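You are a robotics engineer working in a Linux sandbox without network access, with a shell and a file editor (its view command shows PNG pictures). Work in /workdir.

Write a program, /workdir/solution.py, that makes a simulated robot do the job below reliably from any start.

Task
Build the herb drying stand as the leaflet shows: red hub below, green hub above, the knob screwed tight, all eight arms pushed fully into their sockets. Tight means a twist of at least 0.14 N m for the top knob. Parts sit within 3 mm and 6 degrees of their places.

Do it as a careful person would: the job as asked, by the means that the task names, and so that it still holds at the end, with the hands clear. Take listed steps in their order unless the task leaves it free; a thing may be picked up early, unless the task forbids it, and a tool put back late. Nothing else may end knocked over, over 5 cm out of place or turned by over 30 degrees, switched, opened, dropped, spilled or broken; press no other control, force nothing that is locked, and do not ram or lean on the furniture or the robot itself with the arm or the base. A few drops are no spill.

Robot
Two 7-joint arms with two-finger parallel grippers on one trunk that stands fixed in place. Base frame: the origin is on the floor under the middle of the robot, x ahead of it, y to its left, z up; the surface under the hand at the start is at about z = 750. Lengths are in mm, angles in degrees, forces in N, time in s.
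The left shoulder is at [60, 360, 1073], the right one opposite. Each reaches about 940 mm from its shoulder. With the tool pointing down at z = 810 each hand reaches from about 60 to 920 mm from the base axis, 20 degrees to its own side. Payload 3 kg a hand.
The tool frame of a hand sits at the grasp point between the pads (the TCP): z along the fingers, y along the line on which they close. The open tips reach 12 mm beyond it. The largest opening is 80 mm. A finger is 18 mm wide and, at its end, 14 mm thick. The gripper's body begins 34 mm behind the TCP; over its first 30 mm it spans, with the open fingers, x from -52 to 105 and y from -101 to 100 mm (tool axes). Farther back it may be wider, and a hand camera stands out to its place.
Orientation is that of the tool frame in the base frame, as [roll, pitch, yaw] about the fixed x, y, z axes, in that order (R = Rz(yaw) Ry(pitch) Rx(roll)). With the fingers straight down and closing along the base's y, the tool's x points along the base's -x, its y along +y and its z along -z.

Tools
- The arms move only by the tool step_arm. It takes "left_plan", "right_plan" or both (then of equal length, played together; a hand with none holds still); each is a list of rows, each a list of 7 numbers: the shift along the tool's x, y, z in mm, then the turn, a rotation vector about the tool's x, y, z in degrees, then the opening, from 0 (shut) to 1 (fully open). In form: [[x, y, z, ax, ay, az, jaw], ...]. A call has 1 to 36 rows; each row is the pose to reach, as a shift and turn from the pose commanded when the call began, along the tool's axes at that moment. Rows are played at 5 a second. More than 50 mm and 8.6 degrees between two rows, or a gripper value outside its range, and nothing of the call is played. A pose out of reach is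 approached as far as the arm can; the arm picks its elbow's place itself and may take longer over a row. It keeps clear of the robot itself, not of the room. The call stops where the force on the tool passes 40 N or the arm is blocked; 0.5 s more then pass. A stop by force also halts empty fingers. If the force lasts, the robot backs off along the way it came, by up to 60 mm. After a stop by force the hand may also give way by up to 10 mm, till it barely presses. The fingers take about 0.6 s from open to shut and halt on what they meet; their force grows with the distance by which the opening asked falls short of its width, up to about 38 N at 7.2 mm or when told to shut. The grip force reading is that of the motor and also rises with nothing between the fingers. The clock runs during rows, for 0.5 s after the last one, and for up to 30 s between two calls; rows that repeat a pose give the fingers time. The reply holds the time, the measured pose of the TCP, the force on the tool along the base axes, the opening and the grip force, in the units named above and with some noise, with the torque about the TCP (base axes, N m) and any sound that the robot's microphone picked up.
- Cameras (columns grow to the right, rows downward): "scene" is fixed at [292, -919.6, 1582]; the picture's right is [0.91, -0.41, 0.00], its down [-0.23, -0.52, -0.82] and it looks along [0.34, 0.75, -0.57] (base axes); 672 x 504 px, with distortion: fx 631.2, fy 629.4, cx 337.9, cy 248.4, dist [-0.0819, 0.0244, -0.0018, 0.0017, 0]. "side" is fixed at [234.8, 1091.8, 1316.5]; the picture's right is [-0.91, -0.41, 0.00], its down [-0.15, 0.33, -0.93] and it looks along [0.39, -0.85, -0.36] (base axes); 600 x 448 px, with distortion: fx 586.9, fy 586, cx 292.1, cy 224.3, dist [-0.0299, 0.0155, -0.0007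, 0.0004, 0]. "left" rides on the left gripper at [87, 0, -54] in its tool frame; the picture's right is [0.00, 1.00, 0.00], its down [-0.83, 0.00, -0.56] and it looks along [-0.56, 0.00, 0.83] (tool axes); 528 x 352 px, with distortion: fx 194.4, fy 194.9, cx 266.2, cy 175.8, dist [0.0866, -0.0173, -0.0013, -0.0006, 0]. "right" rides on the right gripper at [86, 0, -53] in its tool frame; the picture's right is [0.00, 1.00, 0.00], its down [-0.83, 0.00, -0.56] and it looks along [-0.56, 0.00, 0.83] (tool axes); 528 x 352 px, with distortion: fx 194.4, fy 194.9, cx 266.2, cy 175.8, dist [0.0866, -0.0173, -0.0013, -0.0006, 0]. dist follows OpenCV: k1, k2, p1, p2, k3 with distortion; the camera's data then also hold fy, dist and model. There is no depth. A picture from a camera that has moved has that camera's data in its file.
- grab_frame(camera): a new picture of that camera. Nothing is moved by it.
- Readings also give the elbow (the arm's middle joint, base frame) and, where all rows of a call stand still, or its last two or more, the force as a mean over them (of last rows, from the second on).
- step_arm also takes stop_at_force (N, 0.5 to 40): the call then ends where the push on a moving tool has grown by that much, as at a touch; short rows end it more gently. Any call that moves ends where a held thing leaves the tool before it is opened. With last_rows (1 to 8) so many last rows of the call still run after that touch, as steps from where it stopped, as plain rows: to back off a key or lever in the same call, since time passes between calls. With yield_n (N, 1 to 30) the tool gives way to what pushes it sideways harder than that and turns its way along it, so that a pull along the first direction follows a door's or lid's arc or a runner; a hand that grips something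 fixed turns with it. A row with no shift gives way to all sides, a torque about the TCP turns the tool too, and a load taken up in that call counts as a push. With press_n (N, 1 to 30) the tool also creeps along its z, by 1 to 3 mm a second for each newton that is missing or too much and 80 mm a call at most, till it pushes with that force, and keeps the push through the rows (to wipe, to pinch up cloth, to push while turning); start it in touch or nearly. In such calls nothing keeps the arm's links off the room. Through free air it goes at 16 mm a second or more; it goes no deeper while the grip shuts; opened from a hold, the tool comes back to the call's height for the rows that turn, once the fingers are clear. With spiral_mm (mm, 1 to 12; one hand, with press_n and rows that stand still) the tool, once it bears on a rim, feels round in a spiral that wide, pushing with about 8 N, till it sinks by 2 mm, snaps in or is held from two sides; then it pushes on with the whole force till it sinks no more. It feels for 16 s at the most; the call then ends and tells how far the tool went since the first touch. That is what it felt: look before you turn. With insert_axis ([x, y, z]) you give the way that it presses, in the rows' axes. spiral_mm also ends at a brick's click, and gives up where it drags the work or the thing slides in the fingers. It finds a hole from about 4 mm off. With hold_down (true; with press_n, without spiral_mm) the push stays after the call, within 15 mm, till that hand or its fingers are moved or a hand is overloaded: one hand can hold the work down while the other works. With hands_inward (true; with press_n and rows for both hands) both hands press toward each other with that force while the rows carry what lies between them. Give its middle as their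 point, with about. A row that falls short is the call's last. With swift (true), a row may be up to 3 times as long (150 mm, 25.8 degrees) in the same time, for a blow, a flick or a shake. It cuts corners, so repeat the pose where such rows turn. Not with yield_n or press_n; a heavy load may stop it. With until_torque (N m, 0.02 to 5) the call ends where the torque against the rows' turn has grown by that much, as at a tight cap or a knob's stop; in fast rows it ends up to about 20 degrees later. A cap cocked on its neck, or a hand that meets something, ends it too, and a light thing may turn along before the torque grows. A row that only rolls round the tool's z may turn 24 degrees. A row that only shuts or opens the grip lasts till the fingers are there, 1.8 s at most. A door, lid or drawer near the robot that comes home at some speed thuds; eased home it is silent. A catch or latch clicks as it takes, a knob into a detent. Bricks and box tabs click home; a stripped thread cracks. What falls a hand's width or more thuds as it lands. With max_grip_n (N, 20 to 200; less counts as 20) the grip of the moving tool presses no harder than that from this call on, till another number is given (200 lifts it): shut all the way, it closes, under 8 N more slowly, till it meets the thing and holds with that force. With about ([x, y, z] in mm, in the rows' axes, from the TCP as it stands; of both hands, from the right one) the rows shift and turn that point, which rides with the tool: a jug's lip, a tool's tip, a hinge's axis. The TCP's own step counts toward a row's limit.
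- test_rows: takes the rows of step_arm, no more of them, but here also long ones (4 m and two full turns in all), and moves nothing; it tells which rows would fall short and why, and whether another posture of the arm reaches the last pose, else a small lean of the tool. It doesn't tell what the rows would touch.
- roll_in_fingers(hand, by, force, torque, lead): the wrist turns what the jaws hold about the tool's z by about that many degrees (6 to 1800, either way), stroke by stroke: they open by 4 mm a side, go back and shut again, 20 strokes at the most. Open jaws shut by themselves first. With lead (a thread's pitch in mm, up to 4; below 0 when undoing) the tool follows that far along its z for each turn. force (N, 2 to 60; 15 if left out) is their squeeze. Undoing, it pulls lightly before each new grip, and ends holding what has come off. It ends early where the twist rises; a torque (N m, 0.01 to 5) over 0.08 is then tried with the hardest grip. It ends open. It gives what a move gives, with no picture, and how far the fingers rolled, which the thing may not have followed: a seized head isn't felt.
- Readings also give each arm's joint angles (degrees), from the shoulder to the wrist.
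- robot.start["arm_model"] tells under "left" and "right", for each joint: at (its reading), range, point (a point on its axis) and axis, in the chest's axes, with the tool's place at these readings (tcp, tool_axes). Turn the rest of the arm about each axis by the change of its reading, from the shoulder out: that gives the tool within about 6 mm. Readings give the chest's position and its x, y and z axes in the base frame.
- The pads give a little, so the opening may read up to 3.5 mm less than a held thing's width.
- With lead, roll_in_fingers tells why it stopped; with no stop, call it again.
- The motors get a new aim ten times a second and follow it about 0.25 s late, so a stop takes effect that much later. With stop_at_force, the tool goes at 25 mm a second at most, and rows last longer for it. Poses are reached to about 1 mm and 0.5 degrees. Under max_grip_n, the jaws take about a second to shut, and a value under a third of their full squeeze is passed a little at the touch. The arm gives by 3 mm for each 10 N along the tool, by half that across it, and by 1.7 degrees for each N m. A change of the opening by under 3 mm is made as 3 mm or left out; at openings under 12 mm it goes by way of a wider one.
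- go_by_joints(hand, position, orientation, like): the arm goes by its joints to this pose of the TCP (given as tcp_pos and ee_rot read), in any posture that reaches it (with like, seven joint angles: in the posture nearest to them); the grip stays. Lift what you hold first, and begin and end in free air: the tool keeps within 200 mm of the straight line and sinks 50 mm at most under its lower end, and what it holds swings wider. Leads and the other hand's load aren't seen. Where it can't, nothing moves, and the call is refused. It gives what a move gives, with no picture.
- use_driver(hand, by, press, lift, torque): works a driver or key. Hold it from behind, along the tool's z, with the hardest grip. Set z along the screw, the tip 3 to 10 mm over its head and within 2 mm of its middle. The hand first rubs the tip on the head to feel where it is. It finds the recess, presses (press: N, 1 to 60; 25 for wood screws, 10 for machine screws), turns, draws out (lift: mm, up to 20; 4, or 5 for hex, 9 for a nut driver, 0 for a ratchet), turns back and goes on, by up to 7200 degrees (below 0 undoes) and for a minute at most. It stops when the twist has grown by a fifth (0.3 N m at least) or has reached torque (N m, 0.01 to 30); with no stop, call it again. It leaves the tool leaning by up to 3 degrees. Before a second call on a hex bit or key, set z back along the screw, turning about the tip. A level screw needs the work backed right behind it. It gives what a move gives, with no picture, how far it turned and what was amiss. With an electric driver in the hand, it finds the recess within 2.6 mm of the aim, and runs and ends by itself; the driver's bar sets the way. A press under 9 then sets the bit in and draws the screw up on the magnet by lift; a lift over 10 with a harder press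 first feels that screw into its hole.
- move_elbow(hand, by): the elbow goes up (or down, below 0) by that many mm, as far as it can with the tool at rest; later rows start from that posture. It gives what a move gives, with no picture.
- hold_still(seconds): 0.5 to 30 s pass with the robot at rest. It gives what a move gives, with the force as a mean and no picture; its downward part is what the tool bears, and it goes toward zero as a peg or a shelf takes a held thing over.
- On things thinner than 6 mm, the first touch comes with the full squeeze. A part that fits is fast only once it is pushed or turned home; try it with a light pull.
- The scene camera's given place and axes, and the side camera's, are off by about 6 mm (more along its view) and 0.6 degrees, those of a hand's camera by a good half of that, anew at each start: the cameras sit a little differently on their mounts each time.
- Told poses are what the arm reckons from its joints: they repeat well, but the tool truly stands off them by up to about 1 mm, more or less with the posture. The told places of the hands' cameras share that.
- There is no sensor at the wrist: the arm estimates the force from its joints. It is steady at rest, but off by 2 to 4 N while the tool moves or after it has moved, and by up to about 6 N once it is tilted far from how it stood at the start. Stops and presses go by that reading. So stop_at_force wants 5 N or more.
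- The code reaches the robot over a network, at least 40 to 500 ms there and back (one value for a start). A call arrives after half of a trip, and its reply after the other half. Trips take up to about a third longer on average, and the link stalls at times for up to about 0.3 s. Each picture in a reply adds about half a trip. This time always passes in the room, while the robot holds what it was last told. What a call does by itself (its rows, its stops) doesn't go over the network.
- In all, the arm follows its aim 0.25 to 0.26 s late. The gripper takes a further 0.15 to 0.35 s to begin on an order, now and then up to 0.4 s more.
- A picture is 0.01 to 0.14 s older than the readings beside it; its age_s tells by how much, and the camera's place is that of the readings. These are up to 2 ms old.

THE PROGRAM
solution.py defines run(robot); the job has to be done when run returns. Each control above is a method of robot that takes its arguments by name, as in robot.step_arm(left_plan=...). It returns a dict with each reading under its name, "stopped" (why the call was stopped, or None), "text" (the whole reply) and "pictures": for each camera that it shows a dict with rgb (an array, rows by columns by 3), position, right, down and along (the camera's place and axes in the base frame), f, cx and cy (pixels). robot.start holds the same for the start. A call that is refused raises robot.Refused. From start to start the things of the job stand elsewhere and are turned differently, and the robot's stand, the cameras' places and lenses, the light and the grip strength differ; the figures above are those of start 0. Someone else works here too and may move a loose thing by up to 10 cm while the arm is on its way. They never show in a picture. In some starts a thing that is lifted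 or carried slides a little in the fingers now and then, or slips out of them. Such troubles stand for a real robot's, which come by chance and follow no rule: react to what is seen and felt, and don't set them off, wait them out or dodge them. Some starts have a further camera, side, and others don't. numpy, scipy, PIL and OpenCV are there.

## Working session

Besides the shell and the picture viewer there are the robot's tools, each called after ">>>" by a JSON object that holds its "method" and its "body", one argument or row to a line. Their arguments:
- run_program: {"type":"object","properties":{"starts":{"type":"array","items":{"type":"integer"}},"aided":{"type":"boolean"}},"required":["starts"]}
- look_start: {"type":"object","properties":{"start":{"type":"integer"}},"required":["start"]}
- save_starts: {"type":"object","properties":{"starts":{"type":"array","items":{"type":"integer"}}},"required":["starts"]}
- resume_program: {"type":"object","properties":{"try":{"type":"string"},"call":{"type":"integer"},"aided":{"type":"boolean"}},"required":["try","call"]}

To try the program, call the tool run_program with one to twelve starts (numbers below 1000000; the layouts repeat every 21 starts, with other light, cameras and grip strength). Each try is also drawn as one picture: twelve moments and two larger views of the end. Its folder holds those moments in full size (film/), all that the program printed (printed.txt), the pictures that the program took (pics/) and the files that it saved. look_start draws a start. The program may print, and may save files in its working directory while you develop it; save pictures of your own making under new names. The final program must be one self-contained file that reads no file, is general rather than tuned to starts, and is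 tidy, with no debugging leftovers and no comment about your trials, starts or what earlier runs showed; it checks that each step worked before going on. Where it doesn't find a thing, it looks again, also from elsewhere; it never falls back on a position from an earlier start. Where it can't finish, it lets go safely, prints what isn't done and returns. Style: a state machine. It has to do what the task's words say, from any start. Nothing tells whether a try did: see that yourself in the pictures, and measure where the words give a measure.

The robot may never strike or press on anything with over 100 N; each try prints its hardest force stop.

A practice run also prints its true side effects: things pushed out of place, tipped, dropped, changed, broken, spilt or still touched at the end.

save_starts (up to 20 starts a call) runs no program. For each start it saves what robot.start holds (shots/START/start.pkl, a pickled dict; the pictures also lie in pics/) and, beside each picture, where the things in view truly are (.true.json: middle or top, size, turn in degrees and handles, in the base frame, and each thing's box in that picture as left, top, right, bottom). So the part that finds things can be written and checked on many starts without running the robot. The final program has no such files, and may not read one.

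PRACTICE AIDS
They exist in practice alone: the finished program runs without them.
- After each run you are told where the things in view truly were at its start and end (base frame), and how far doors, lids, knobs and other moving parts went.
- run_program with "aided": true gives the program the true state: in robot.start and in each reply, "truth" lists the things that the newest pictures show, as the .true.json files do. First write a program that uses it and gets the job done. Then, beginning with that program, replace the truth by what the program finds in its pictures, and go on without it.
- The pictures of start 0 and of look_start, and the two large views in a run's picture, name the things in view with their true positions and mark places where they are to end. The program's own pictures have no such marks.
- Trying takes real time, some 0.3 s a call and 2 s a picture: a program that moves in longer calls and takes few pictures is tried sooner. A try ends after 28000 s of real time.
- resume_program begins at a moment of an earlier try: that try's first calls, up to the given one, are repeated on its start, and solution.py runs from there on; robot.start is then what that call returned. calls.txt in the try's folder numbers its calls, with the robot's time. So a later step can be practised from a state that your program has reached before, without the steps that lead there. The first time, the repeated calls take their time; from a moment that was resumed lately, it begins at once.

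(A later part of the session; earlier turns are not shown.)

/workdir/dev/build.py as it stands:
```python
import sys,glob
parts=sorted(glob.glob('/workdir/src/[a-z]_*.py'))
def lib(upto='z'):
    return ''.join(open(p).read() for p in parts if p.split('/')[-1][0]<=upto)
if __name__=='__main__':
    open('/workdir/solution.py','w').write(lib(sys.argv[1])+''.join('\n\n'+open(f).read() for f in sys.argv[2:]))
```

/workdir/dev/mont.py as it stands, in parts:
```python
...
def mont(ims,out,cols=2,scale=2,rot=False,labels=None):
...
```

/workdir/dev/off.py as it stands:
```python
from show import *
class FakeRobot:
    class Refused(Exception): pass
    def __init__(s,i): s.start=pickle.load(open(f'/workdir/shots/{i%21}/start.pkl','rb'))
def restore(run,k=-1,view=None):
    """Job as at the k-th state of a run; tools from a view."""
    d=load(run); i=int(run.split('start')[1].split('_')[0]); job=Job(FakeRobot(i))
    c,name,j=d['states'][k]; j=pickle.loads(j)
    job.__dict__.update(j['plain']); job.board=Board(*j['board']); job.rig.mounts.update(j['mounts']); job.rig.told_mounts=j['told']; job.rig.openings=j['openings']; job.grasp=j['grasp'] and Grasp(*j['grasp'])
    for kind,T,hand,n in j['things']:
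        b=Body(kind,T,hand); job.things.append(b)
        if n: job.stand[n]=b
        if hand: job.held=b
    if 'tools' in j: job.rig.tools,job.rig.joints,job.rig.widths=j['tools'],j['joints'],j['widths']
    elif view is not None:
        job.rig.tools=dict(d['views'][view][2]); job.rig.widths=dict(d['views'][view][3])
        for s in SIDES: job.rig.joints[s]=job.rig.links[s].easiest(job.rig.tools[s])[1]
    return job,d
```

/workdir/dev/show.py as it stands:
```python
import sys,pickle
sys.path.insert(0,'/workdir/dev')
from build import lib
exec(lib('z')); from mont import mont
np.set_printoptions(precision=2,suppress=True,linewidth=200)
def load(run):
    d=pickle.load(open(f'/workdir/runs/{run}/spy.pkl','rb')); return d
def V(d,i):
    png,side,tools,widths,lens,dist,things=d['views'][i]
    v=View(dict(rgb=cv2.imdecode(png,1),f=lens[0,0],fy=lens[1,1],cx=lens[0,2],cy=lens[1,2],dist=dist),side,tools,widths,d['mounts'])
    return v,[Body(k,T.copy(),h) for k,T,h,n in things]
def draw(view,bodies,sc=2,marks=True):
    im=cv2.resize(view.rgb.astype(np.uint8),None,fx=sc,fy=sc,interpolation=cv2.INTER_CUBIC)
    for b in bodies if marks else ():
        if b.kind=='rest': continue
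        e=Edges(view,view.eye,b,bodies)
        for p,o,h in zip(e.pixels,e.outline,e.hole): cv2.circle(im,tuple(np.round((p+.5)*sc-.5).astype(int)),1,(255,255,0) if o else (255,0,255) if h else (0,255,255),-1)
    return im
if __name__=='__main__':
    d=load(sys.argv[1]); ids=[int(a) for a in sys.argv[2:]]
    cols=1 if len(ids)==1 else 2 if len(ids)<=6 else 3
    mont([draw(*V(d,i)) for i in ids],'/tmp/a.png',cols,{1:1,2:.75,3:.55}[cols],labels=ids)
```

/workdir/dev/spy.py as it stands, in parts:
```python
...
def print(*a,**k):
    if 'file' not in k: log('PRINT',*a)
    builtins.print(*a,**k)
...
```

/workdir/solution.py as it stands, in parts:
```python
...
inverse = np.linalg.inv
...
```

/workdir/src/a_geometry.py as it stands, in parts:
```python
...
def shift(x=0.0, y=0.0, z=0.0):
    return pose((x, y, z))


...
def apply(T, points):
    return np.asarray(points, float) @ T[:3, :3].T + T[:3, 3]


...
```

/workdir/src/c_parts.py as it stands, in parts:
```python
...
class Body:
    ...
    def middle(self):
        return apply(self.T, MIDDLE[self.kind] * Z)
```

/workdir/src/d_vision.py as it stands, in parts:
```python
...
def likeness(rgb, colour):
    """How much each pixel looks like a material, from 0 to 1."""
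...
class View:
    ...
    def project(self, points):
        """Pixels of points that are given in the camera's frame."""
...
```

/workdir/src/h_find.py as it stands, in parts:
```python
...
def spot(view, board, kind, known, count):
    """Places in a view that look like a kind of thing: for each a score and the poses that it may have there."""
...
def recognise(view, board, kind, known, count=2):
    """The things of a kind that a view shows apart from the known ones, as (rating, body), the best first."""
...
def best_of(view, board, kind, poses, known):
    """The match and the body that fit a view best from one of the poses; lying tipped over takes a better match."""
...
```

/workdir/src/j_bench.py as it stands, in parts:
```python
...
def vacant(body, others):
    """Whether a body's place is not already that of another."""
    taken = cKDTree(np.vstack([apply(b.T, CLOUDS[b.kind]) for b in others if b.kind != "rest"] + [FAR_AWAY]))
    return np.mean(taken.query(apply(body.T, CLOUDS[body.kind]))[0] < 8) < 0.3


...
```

```bash
cat /tmp/o1 /tmp/o2
```

```text
fy-150 th -30 | r -30 l  --   r  0.9  | g  15 l 10.2B r  5.0  | g -75 l  --   r  0.4 
fy-150 th -24 | r -24 l  --   r  0.8  | g  21 l  4.6  r  4.3  | g -69 l  --   r  0.4 
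fy-150 th -18 | r -18 l  --   r  0.9  | g  27 l  1.7  r  3.4  | g -63 l  --   r  0.4 
fy-150 th -12 | r -12 l  --   r  1.6  | g  33 l  1.1  r  2.9  | g -57 l  --   r  0.4 
fy-150 th  -6 | r  -6 l  --   r  3.0  | g  39 l  0.7  r  1.2  | g -51 l  --   r  0.4 
fy-150 th   0 | r   0 l  --   r  4.9  | g  45 l  0.6  r  0.8  | g -45 l  --   r  0.4 
fy-150 th   6 | r   6 l  --   r  9.5B | g  51 l  0.5  r  0.7  | g -39 l  --   r  0.5 
fy-150 th  12 | r  12 l  --   r 12.0B | g  57 l  0.5  r  0.6  | g -33 l  --   r  0.5 
fy-150 th  18 | r  18 l  --   r  8.4B | g  63 l  0.5  r  0.6  | g -27 l  --   r  0.5 
fy-150 th  24 | r  24 l  5.2  r  8.0B | g  69 l  0.7  r  0.6  | g -21 l  --   r  0.6 
fy-150 th  30 | r  30 l  2.2  r  6.2B | g  75 l  1.1  r  0.5  | g -15 l  --   r  0.7 
fy-50 th -30 | r -30 l  --   r  0.9  | g  15 l  1.6  r  7.2B | g -75 l  2.2  r  0.4 
fy-50 th -24 | r -24 l  --   r  0.8  | g  21 l  0.9  r  7.6B | g -69 l  3.8  r  0.4 
fy-50 th -18 | r -18 l  --   r  1.1  | g  27 l  0.7  r  7.6B | g -63 l  7.3B r  0.4 
fy-50 th -12 | r -12 l  --   r  2.0  | g  33 l  0.7  r  7.1B | g -57 l  9.7B r  0.4 
fy-50 th  -6 | r  -6 l  --   r  4.2  | g  39 l  0.5  r  6.7B | g -51 l  --   r  0.4 
fy-50 th   0 | r  -0 l  --   r  8.5B | g  45 l  0.5  r  3.8  | g -45 l  --   r  0.4 
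fy-50 th   6 | r   6 l 10.2B r 11.0B | g  51 l  0.4  r  3.3  | g -39 l  --   r  0.5 
fy-50 th  12 | r  12 l  4.6  r  --   | g  57 l  0.4  r  1.5  | g -33 l  --   r  0.5 
fy-50 th  18 | r  18 l  2.0  r  --   | g  63 l  0.4  r  0.9  | g -27 l  --   r  0.6 
fy-50 th  24 | r  24 l  1.3  r  --   | g  69 l  0.5  r  0.8  | g -21 l  --   r  0.7 
fy-50 th  30 | r  30 l  0.9  r  --   | g  75 l  0.7  r  0.7  | g -15 l  --   r  0.7 
fy-100 th -30 | r -30 l  --   r  0.9  | g  15 l  3.8  r  6.3B | g -75 l  7.9B r  0.4 
fy-100 th -24 | r -24 l  --   r  0.8  | g  21 l  1.5  r  6.3B | g -69 l  --   r  0.4 
fy-100 th -18 | r -18 l  --   r  0.9  | g  27 l  1.0  r  6.2B | g -63 l  --   r  0.4 
fy-100 th -12 | r -12 l  --   r  1.8  | g  33 l  0.7  r  4.0  | g -57 l  --   r  0.4 
fy-100 th  -6 | r  -6 l  --   r  4.1  | g  39 l  0.6  r  3.3  | g -51 l  --   r  0.4 
fy-100 th   0 | r  -0 l  --   r  5.6  | g  45 l  0.6  r  1.8  | g -45 l  --   r  0.4 
fy-100 th   6 | r   6 l  --   r 11.2B | g  51 l  0.5  r  1.0  | g -39 l  --   r  0.5 
fy-100 th  12 | r  12 l 13.9B r 11.8B | g  57 l  0.5  r  0.8  | g -33 l  --   r  0.5 
fy-100 th  18 | r  18 l  4.6  r  --   | g  63 l  0.5  r  0.8  | g -27 l  --   r  0.5 
fy-100 th  24 | r  24 l  1.9  r  --   | g  69 l  0.5  r  0.6  | g -21 l  --   r  0.7 
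fy-100 th  30 | r  30 l  1.2  r  8.2B | g  75 l  0.9  r  0.5  | g -15 l  --   r  0.7 
fy0 th -30 | r -30 l  --   r  0.9  | g  15 l  1.0  r  --   | g -75 l  0.8  r  0.5 
fy0 th -24 | r -24 l  --   r  0.9  | g  21 l  0.7  r  --   | g -69 l  1.3  r  0.4 
fy0 th -18 | r -18 l  --   r  1.5  | g  27 l  0.7  r  --   | g -63 l  3.0  r  0.4 
fy0 th -12 | r -12 l  --   r  3.0  | g  33 l  0.6  r  --   | g -57 l  3.8  r  0.4 
fy0 th  -6 | r  -6 l 13.0B r  5.1  | g  39 l  0.5  r  --   | g -51 l  7.2B r  0.4 
fy0 th   0 | r  -0 l 10.4B r 10.3B | g  45 l  0.4  r  8.8B | g -45 l  8.8B r  0.4 
fy0 th   6 | r   6 l  5.1  r  --   | g  51 l  0.4  r  7.4B | g -39 l  --   r  0.5 
fy0 th  12 | r  12 l  2.7  r  --   | g  57 l  0.4  r  3.9  | g -33 l  --   r  0.6 
fy0 th  18 | r  18 l  1.3  r  --   | g  63 l  0.4  r  3.0  | g -27 l  --   r  0.7 
fy0 th  24 | r  24 l  0.9  r  --   | g  69 l  0.4  r  1.3  | g -21 l  --   r  0.7 
fy0 th  30 | r  30 l  0.9  r  --   | g  75 l  0.5  r  0.8  | g -15 l  --   r  1.0 
```

```bash
cd /workdir && grep -n "spacer" runs/023_start2/log.txt | cut -c1-160 | grep -v stock | head -20; grep -n "stock" runs/023_start2/log.txt | cut -c1-60 | head -12; python3 dev/show.py 023_start2 0 1 2 44 45 46 49 50 51
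```

```text
89:[ 397| 339.3|c124|v43] == fetch spacer
91:[ 415| 356.1|c130|v44]   measure spacer [44] 0.96 [117] [ 1.77  2.04  0.28 -0.12  0.21 -0.01]
92:[ 415| 356.1|c130|v44]   located spacer [624.09   4.87 774.29] [0. 0. 1.]
93:[ 421| 356.1|c130|v44]   plan spacer [624.09   4.87 774.29] right c1.0 w29.4 lean15 z20 tilt15/15 gc0.8
94:[ 430| 375.1|c137|v45]   measure spacer [44, 45] 0.50 [117 117] [-0.   -0.    0.3  -0.05  0.07 -0.  ]
95:[ 430| 375.1|c137|v45] PRINT fetch: the spacer is no longer where it was
96:[ 430| 375.1|c137|v45] == recover spacer
105:[ 457| 402.7|c147|v48]   in joint spacer 0.11 -1.0
106:[ 465| 402.7|c147|v48]   in joint spacer 0.2 33.9
107:[ 465| 402.7|c147|v48] == fetch spacer
109:[ 476| 425.2|c152|v49]   measure spacer [49] 0.00 [117] [ 0.04 -0.03  0.    0.    0.   -0.  ]
111:[ 486| 439.4|c157|v50]   measure spacer [50] 0.10 [99] [-2.22 -2.51  1.14  0.98 -0.7  -0.35]
142:[ 601| 590.8|c218|v65] PRINT fetch: the spacer is not to be found
143:[ 601| 590.8|c218|v65] == recover spacer
152:[ 636| 617.0|c227|v68]   in joint spacer 0.1 -0.7
153:[ 646| 617.0|c227|v68]   in joint spacer 0.3 44.1
160:[ 670| 653.2|c240|v71] == fetch spacer
197:[ 819| 837.5|c320|v89] PRINT fetch: the spacer is not to be found
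198:[ 819| 837.5|c320|v89] == recover spacer
207:[ 852| 868.9|c331|v92]   in joint spacer 0.09 -1.2
5:[ 109|  23.3|c9|v2] stock [('foot', 792, -53, 769), ('red'
113:[ 495| 451.8|c162|v51] stock [('foot', 752, -51, 770), (
115:[ 502| 465.6|c168|v52] stock [('foot', 752, -51, 770), (
117:[ 508| 471.5|c171|v53] stock [('foot', 752, -51, 770), (
119:[ 516| 483.1|c175|v54] stock [('foot', 752, -51, 770), (
121:[ 523| 494.5|c180|v55] stock [('foot', 752, -51, 770), (
123:[ 528| 500.8|c183|v56] stock [('foot', 752, -51, 770), (
125:[ 534| 510.8|c187|v57] stock [('foot', 752, -51, 770), (
127:[ 545| 524.0|c192|v58] stock [('foot', 752, -51, 770), (
129:[ 550| 531.3|c195|v59] stock [('foot', 752, -51, 770), (
131:[ 561| 543.2|c200|v60] stock [('foot', 752, -51, 770), (
133:[ 569| 558.3|c206|v61] stock [('foot', 752, -51, 770), (
```

View /tmp/a.png

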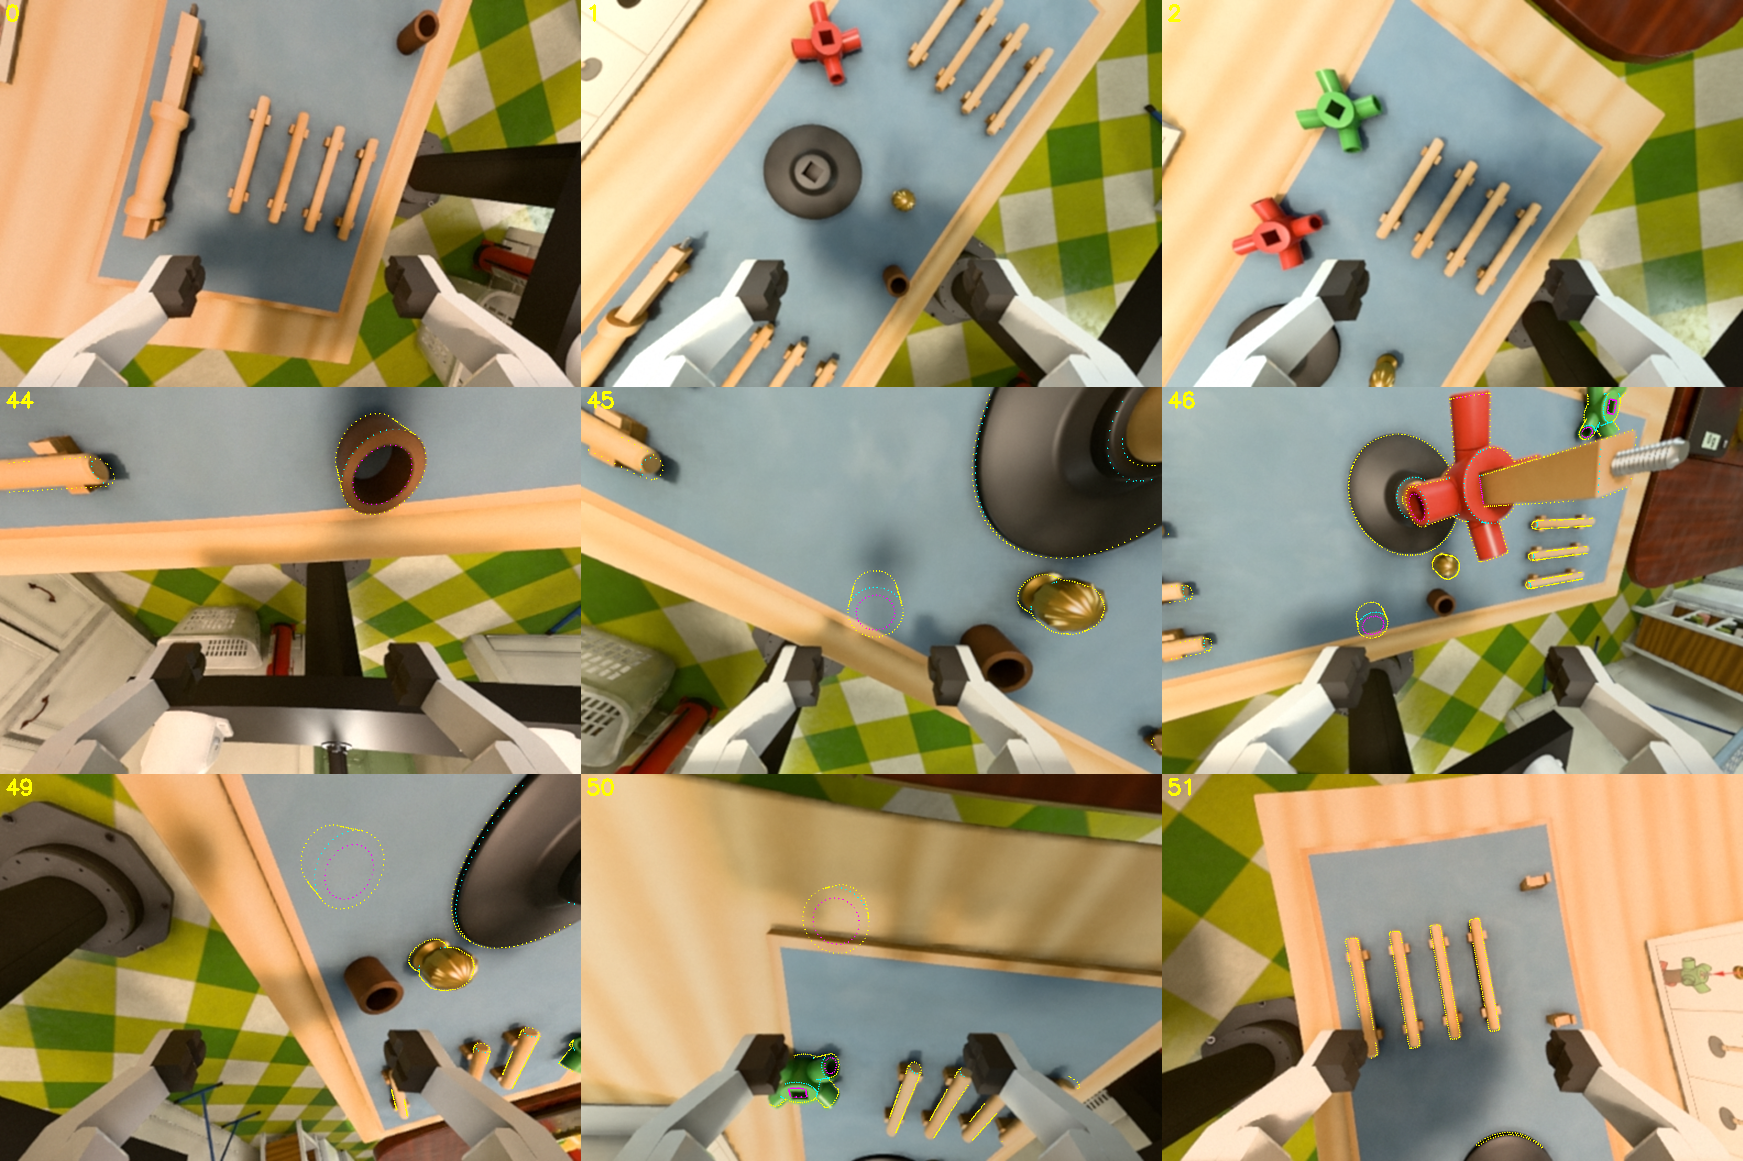

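```bash
cd /workdir/dev && cat > /tmp/t.py <<'EOF'
import sys; sys.path.insert(0,'/workdir/dev')
from off import *
job,d=restore('023_start2',-1)
ims=[]
for i in (49,46,52,45):
    v,b=V(d,i); others=[x for x in b if x.kind!='spacer']
    T=shift(628,-81,759); px=v.project(apply(inverse(v.eye),apply(T,[[0,0,15]])))[0].astype(int)
    print(i,px,v.rgb[px[1]-8:px[1]+9:4,px[0]-8:px[0]+9:4].reshape(-1,3).astype(int).tolist())
    for sc,poses in spot(v,job.board,'spacer',others,4):
        m,body=best_of(v,job.board,'spacer',poses,others); print('   ',round(sc,2),len(poses),poses[0][:3,3],round(m,2),body.middle)
    ims+=[v.rgb.astype(np.uint8),np.repeat((255*likeness(v.rgb,'brown'))[...,None],3,2).astype(np.uint8)]
mont(ims,'/tmp/a.png',2,1)
EOF
OMP_NUM_THREADS=1 python3 /tmp/t.py
```

```text
49 [336 190] [[55, 29, 5], [60, 32, 6], [67, 36, 10], [74, 40, 10], [81, 43, 12], [58, 31, 6], [61, 34, 8], [58, 30, 5], [66, 34, 6], [76, 41, 10], [61, 33, 5], [59, 32, 6], [61, 33, 8], [68, 34, 6], [101, 57, 21], [63, 35, 5], [59, 31, 3], [69, 37, 9], [109, 63, 26], [118, 73, 38], [68, 39, 8], [71, 40, 12], [91, 55, 23], [34, 12, 0], [11, 1, 0]]
    0.77 2 [628.23 -84.32 759.  ] 1.0 [628.54 -82.26 773.58]
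    0.28 2 [ 845.75 -486.44  759.  ] 0.63 [ 846.69 -490.14  775.71]
46 [253 195] [[52, 31, 10], [56, 33, 8], [56, 33, 11], [52, 39, 25], [100, 107, 106], [58, 33, 8], [60, 34, 6], [115, 76, 42], [117, 81, 47], [107, 75, 45], [57, 32, 9], [104, 65, 30], [53, 30, 8], [15, 5, 0], [22, 7, 0], [51, 34, 16], [115, 77, 39], [13, 1, 0], [12, 3, 0], [20, 6, 0], [59, 67, 67], [88, 60, 30], [21, 7, 0], [18, 6, 0], [36, 18, 2]]
    0.69 2 [628.21 -82.32 759.  ] 0.94 [628.8  -80.69 773.84]
52 [364 213] [[43, 32, 19], [64, 43, 24], [96, 67, 40], [100, 71, 43], [90, 73, 57], [57, 35, 13], [109, 74, 40], [40, 26, 10], [18, 9, 0], [43, 23, 3], [82, 51, 21], [66, 42, 19], [10, 12, 8], [12, 10, 5], [15, 6, 0], [84, 53, 26], [70, 47, 25], [9, 12, 10], [12, 7, 3], [16, 6, 0], [56, 52, 46], [100, 70, 41], [42, 25, 6], [18, 8, 0], [21, 8, 0]]
    0.6 2 [628.21 -82.32 759.  ] 0.99 [628.26 -81.53 773.88]
45 [372 244] [[63, 37, 8], [65, 37, 8], [69, 39, 9], [70, 41, 11], [70, 41, 10], [58, 34, 7], [62, 35, 7], [66, 38, 9], [69, 38, 8], [71, 39, 7], [53, 31, 4], [58, 33, 6], [67, 38, 9], [105, 67, 29], [117, 73, 32], [48, 29, 3], [70, 42, 11], [100, 63, 25], [106, 69, 32], [62, 38, 14], [53, 32, 3], [89, 57, 21], [83, 54, 23], [10, 1, 0], [5, 0, 0]]
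    0.52 2 [628.23 -84.32 759.  ] 0.99 [628.39 -81.63 773.6 ]
```

View /tmp/a.png

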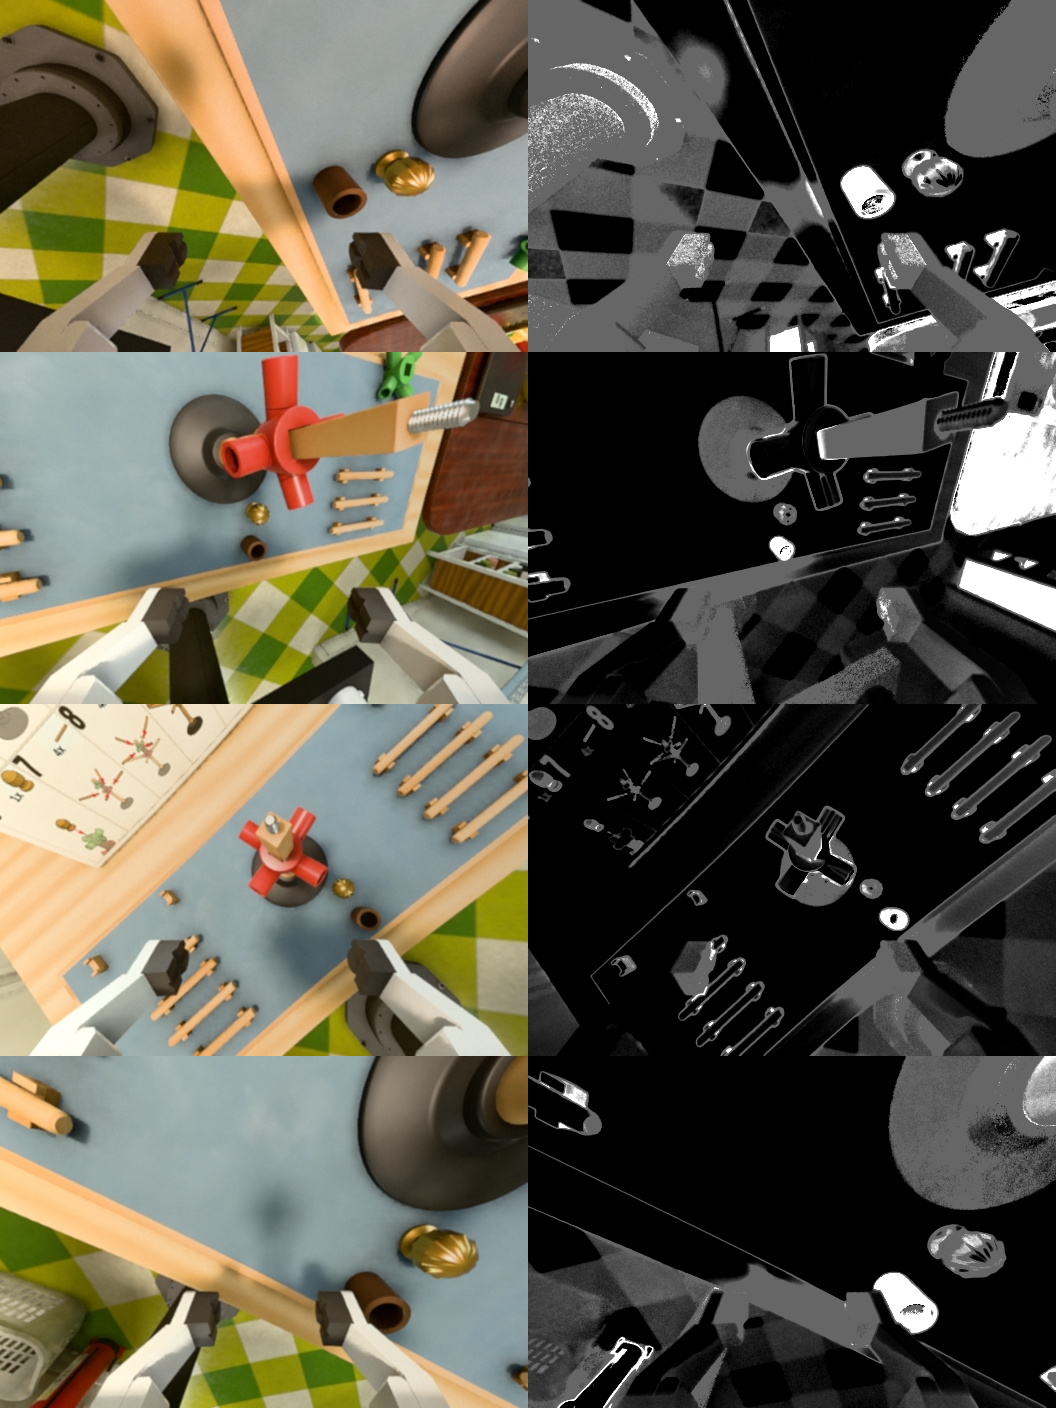

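```bash
cd /workdir/dev && cat > /tmp/t.py <<'EOF'
import sys; sys.path.insert(0,'/workdir/dev')
from off import *
job,d=restore('023_start2',-1)
for i in (49,52):
    v,b=V(d,i); others=[x for x in b if x.kind!='spacer']
    print([(x.kind,x.middle.round()) for x in b if x.kind!='rest'])
    print([(round(r,2),x.middle,vacant(x,others)) for r,x in recognise(v,job.board,'spacer',others)])
EOF
OMP_NUM_THREADS=1 python3 /tmp/t.py; sed -n 107,116p ../runs/023_start2/log.txt | cut -c1-400
```

```text
[('foot', array([752., -51., 770.])), ('red', array([753., -50., 905.])), ('green', array([ 871., -330.,  772.])), ('spacer', array([624.,   5., 774.])), ('knob', array([677., -88., 776.])), ('post', array([752., -51., 865.])), ('arm', array([677., 194., 773.])), ('arm', array([770., 194., 773.])), ('arm', array([630., 194., 773.])), ('arm', array([723., 195., 773.])), ('arm', array([ 770., -297.,  773.])), ('arm', array([ 630., -299.,  773.])), ('arm', array([ 724., -296.,  774.])), ('arm', array([ 677., -298.,  773.]))]
[(np.float64(1.77), array([628.54, -82.26, 773.58]), np.True_)]
[('foot', array([752., -51., 770.])), ('red', array([753., -50., 905.])), ('green', array([ 871., -330.,  772.])), ('knob', array([677., -88., 776.])), ('post', array([752., -51., 865.])), ('arm', array([677., 194., 773.])), ('arm', array([770., 194., 773.])), ('arm', array([630., 194., 773.])), ('arm', array([723., 195., 773.])), ('arm', array([ 770., -297.,  773.])), ('arm', array([ 630., -299.,  773.])), ('arm', array([ 724., -296.,  774.])), ('arm', array([ 677., -298.,  773.]))]
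[(np.float64(1.59), array([628.26, -81.53, 773.88]), np.True_)]
[ 465| 402.7|c147|v48] == fetch spacer
[ 473| 416.8|c149|v48]   vantage left n6 far117 rise68 head129 lean10 4.1s
[ 476| 425.2|c152|v49]   measure spacer [49] 0.00 [117] [ 0.04 -0.03  0.    0.    0.   -0.  ]
[ 482| 433.3|c154|v49]   vantage right n6 far118 rise68 head-111 lean0 1.9s
[ 486| 439.4|c157|v50]   measure spacer [50] 0.10 [99] [-2.22 -2.51  1.14  0.98 -0.7  -0.35]
[ 491| 446.9|c159|v50]   vantage left n6 far251 rise80 head-161 lean36 1.3s
[ 495| 451.8|c162|v51] stock [('foot', 752, -51, 770), ('red', 753, -50, 905), ('green', 871, -330, 772), ('knob', 677, -88, 776), ('post', 752, -51, 865), ('arm', 677, 194, 773), ('arm', 770, 194, 773), ('arm', 630, 194, 773), ('arm', 723, 195, 773), ('arm', 770, -297, 773), ('arm', 630, -299, 773), ('arm', 724, -296, 774), ('arm', 677, -298, 773)]
[ 498| 458.2|c164|v51]   vantage right n6 far301 rise82 head160 lean38 1.6s
[ 502| 465.6|c168|v52] stock [('foot', 752, -51, 770), ('red', 753, -50, 905), ('green', 871, -330, 772), ('knob', 677, -88, 776), ('post', 752, -51, 865), ('arm', 677, 194, 773), ('arm', 770, 194, 773), ('arm', 630, 194, 773), ('arm', 723, 195, 773), ('arm', 770, -297, 773), ('arm', 630, -299, 773), ('arm', 724, -296, 774), ('arm', 677, -298, 773)]
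[ 504| 465.6|c168|v52]   vantage right n6 far257 rise81 head-66 lean25 1.7s
```

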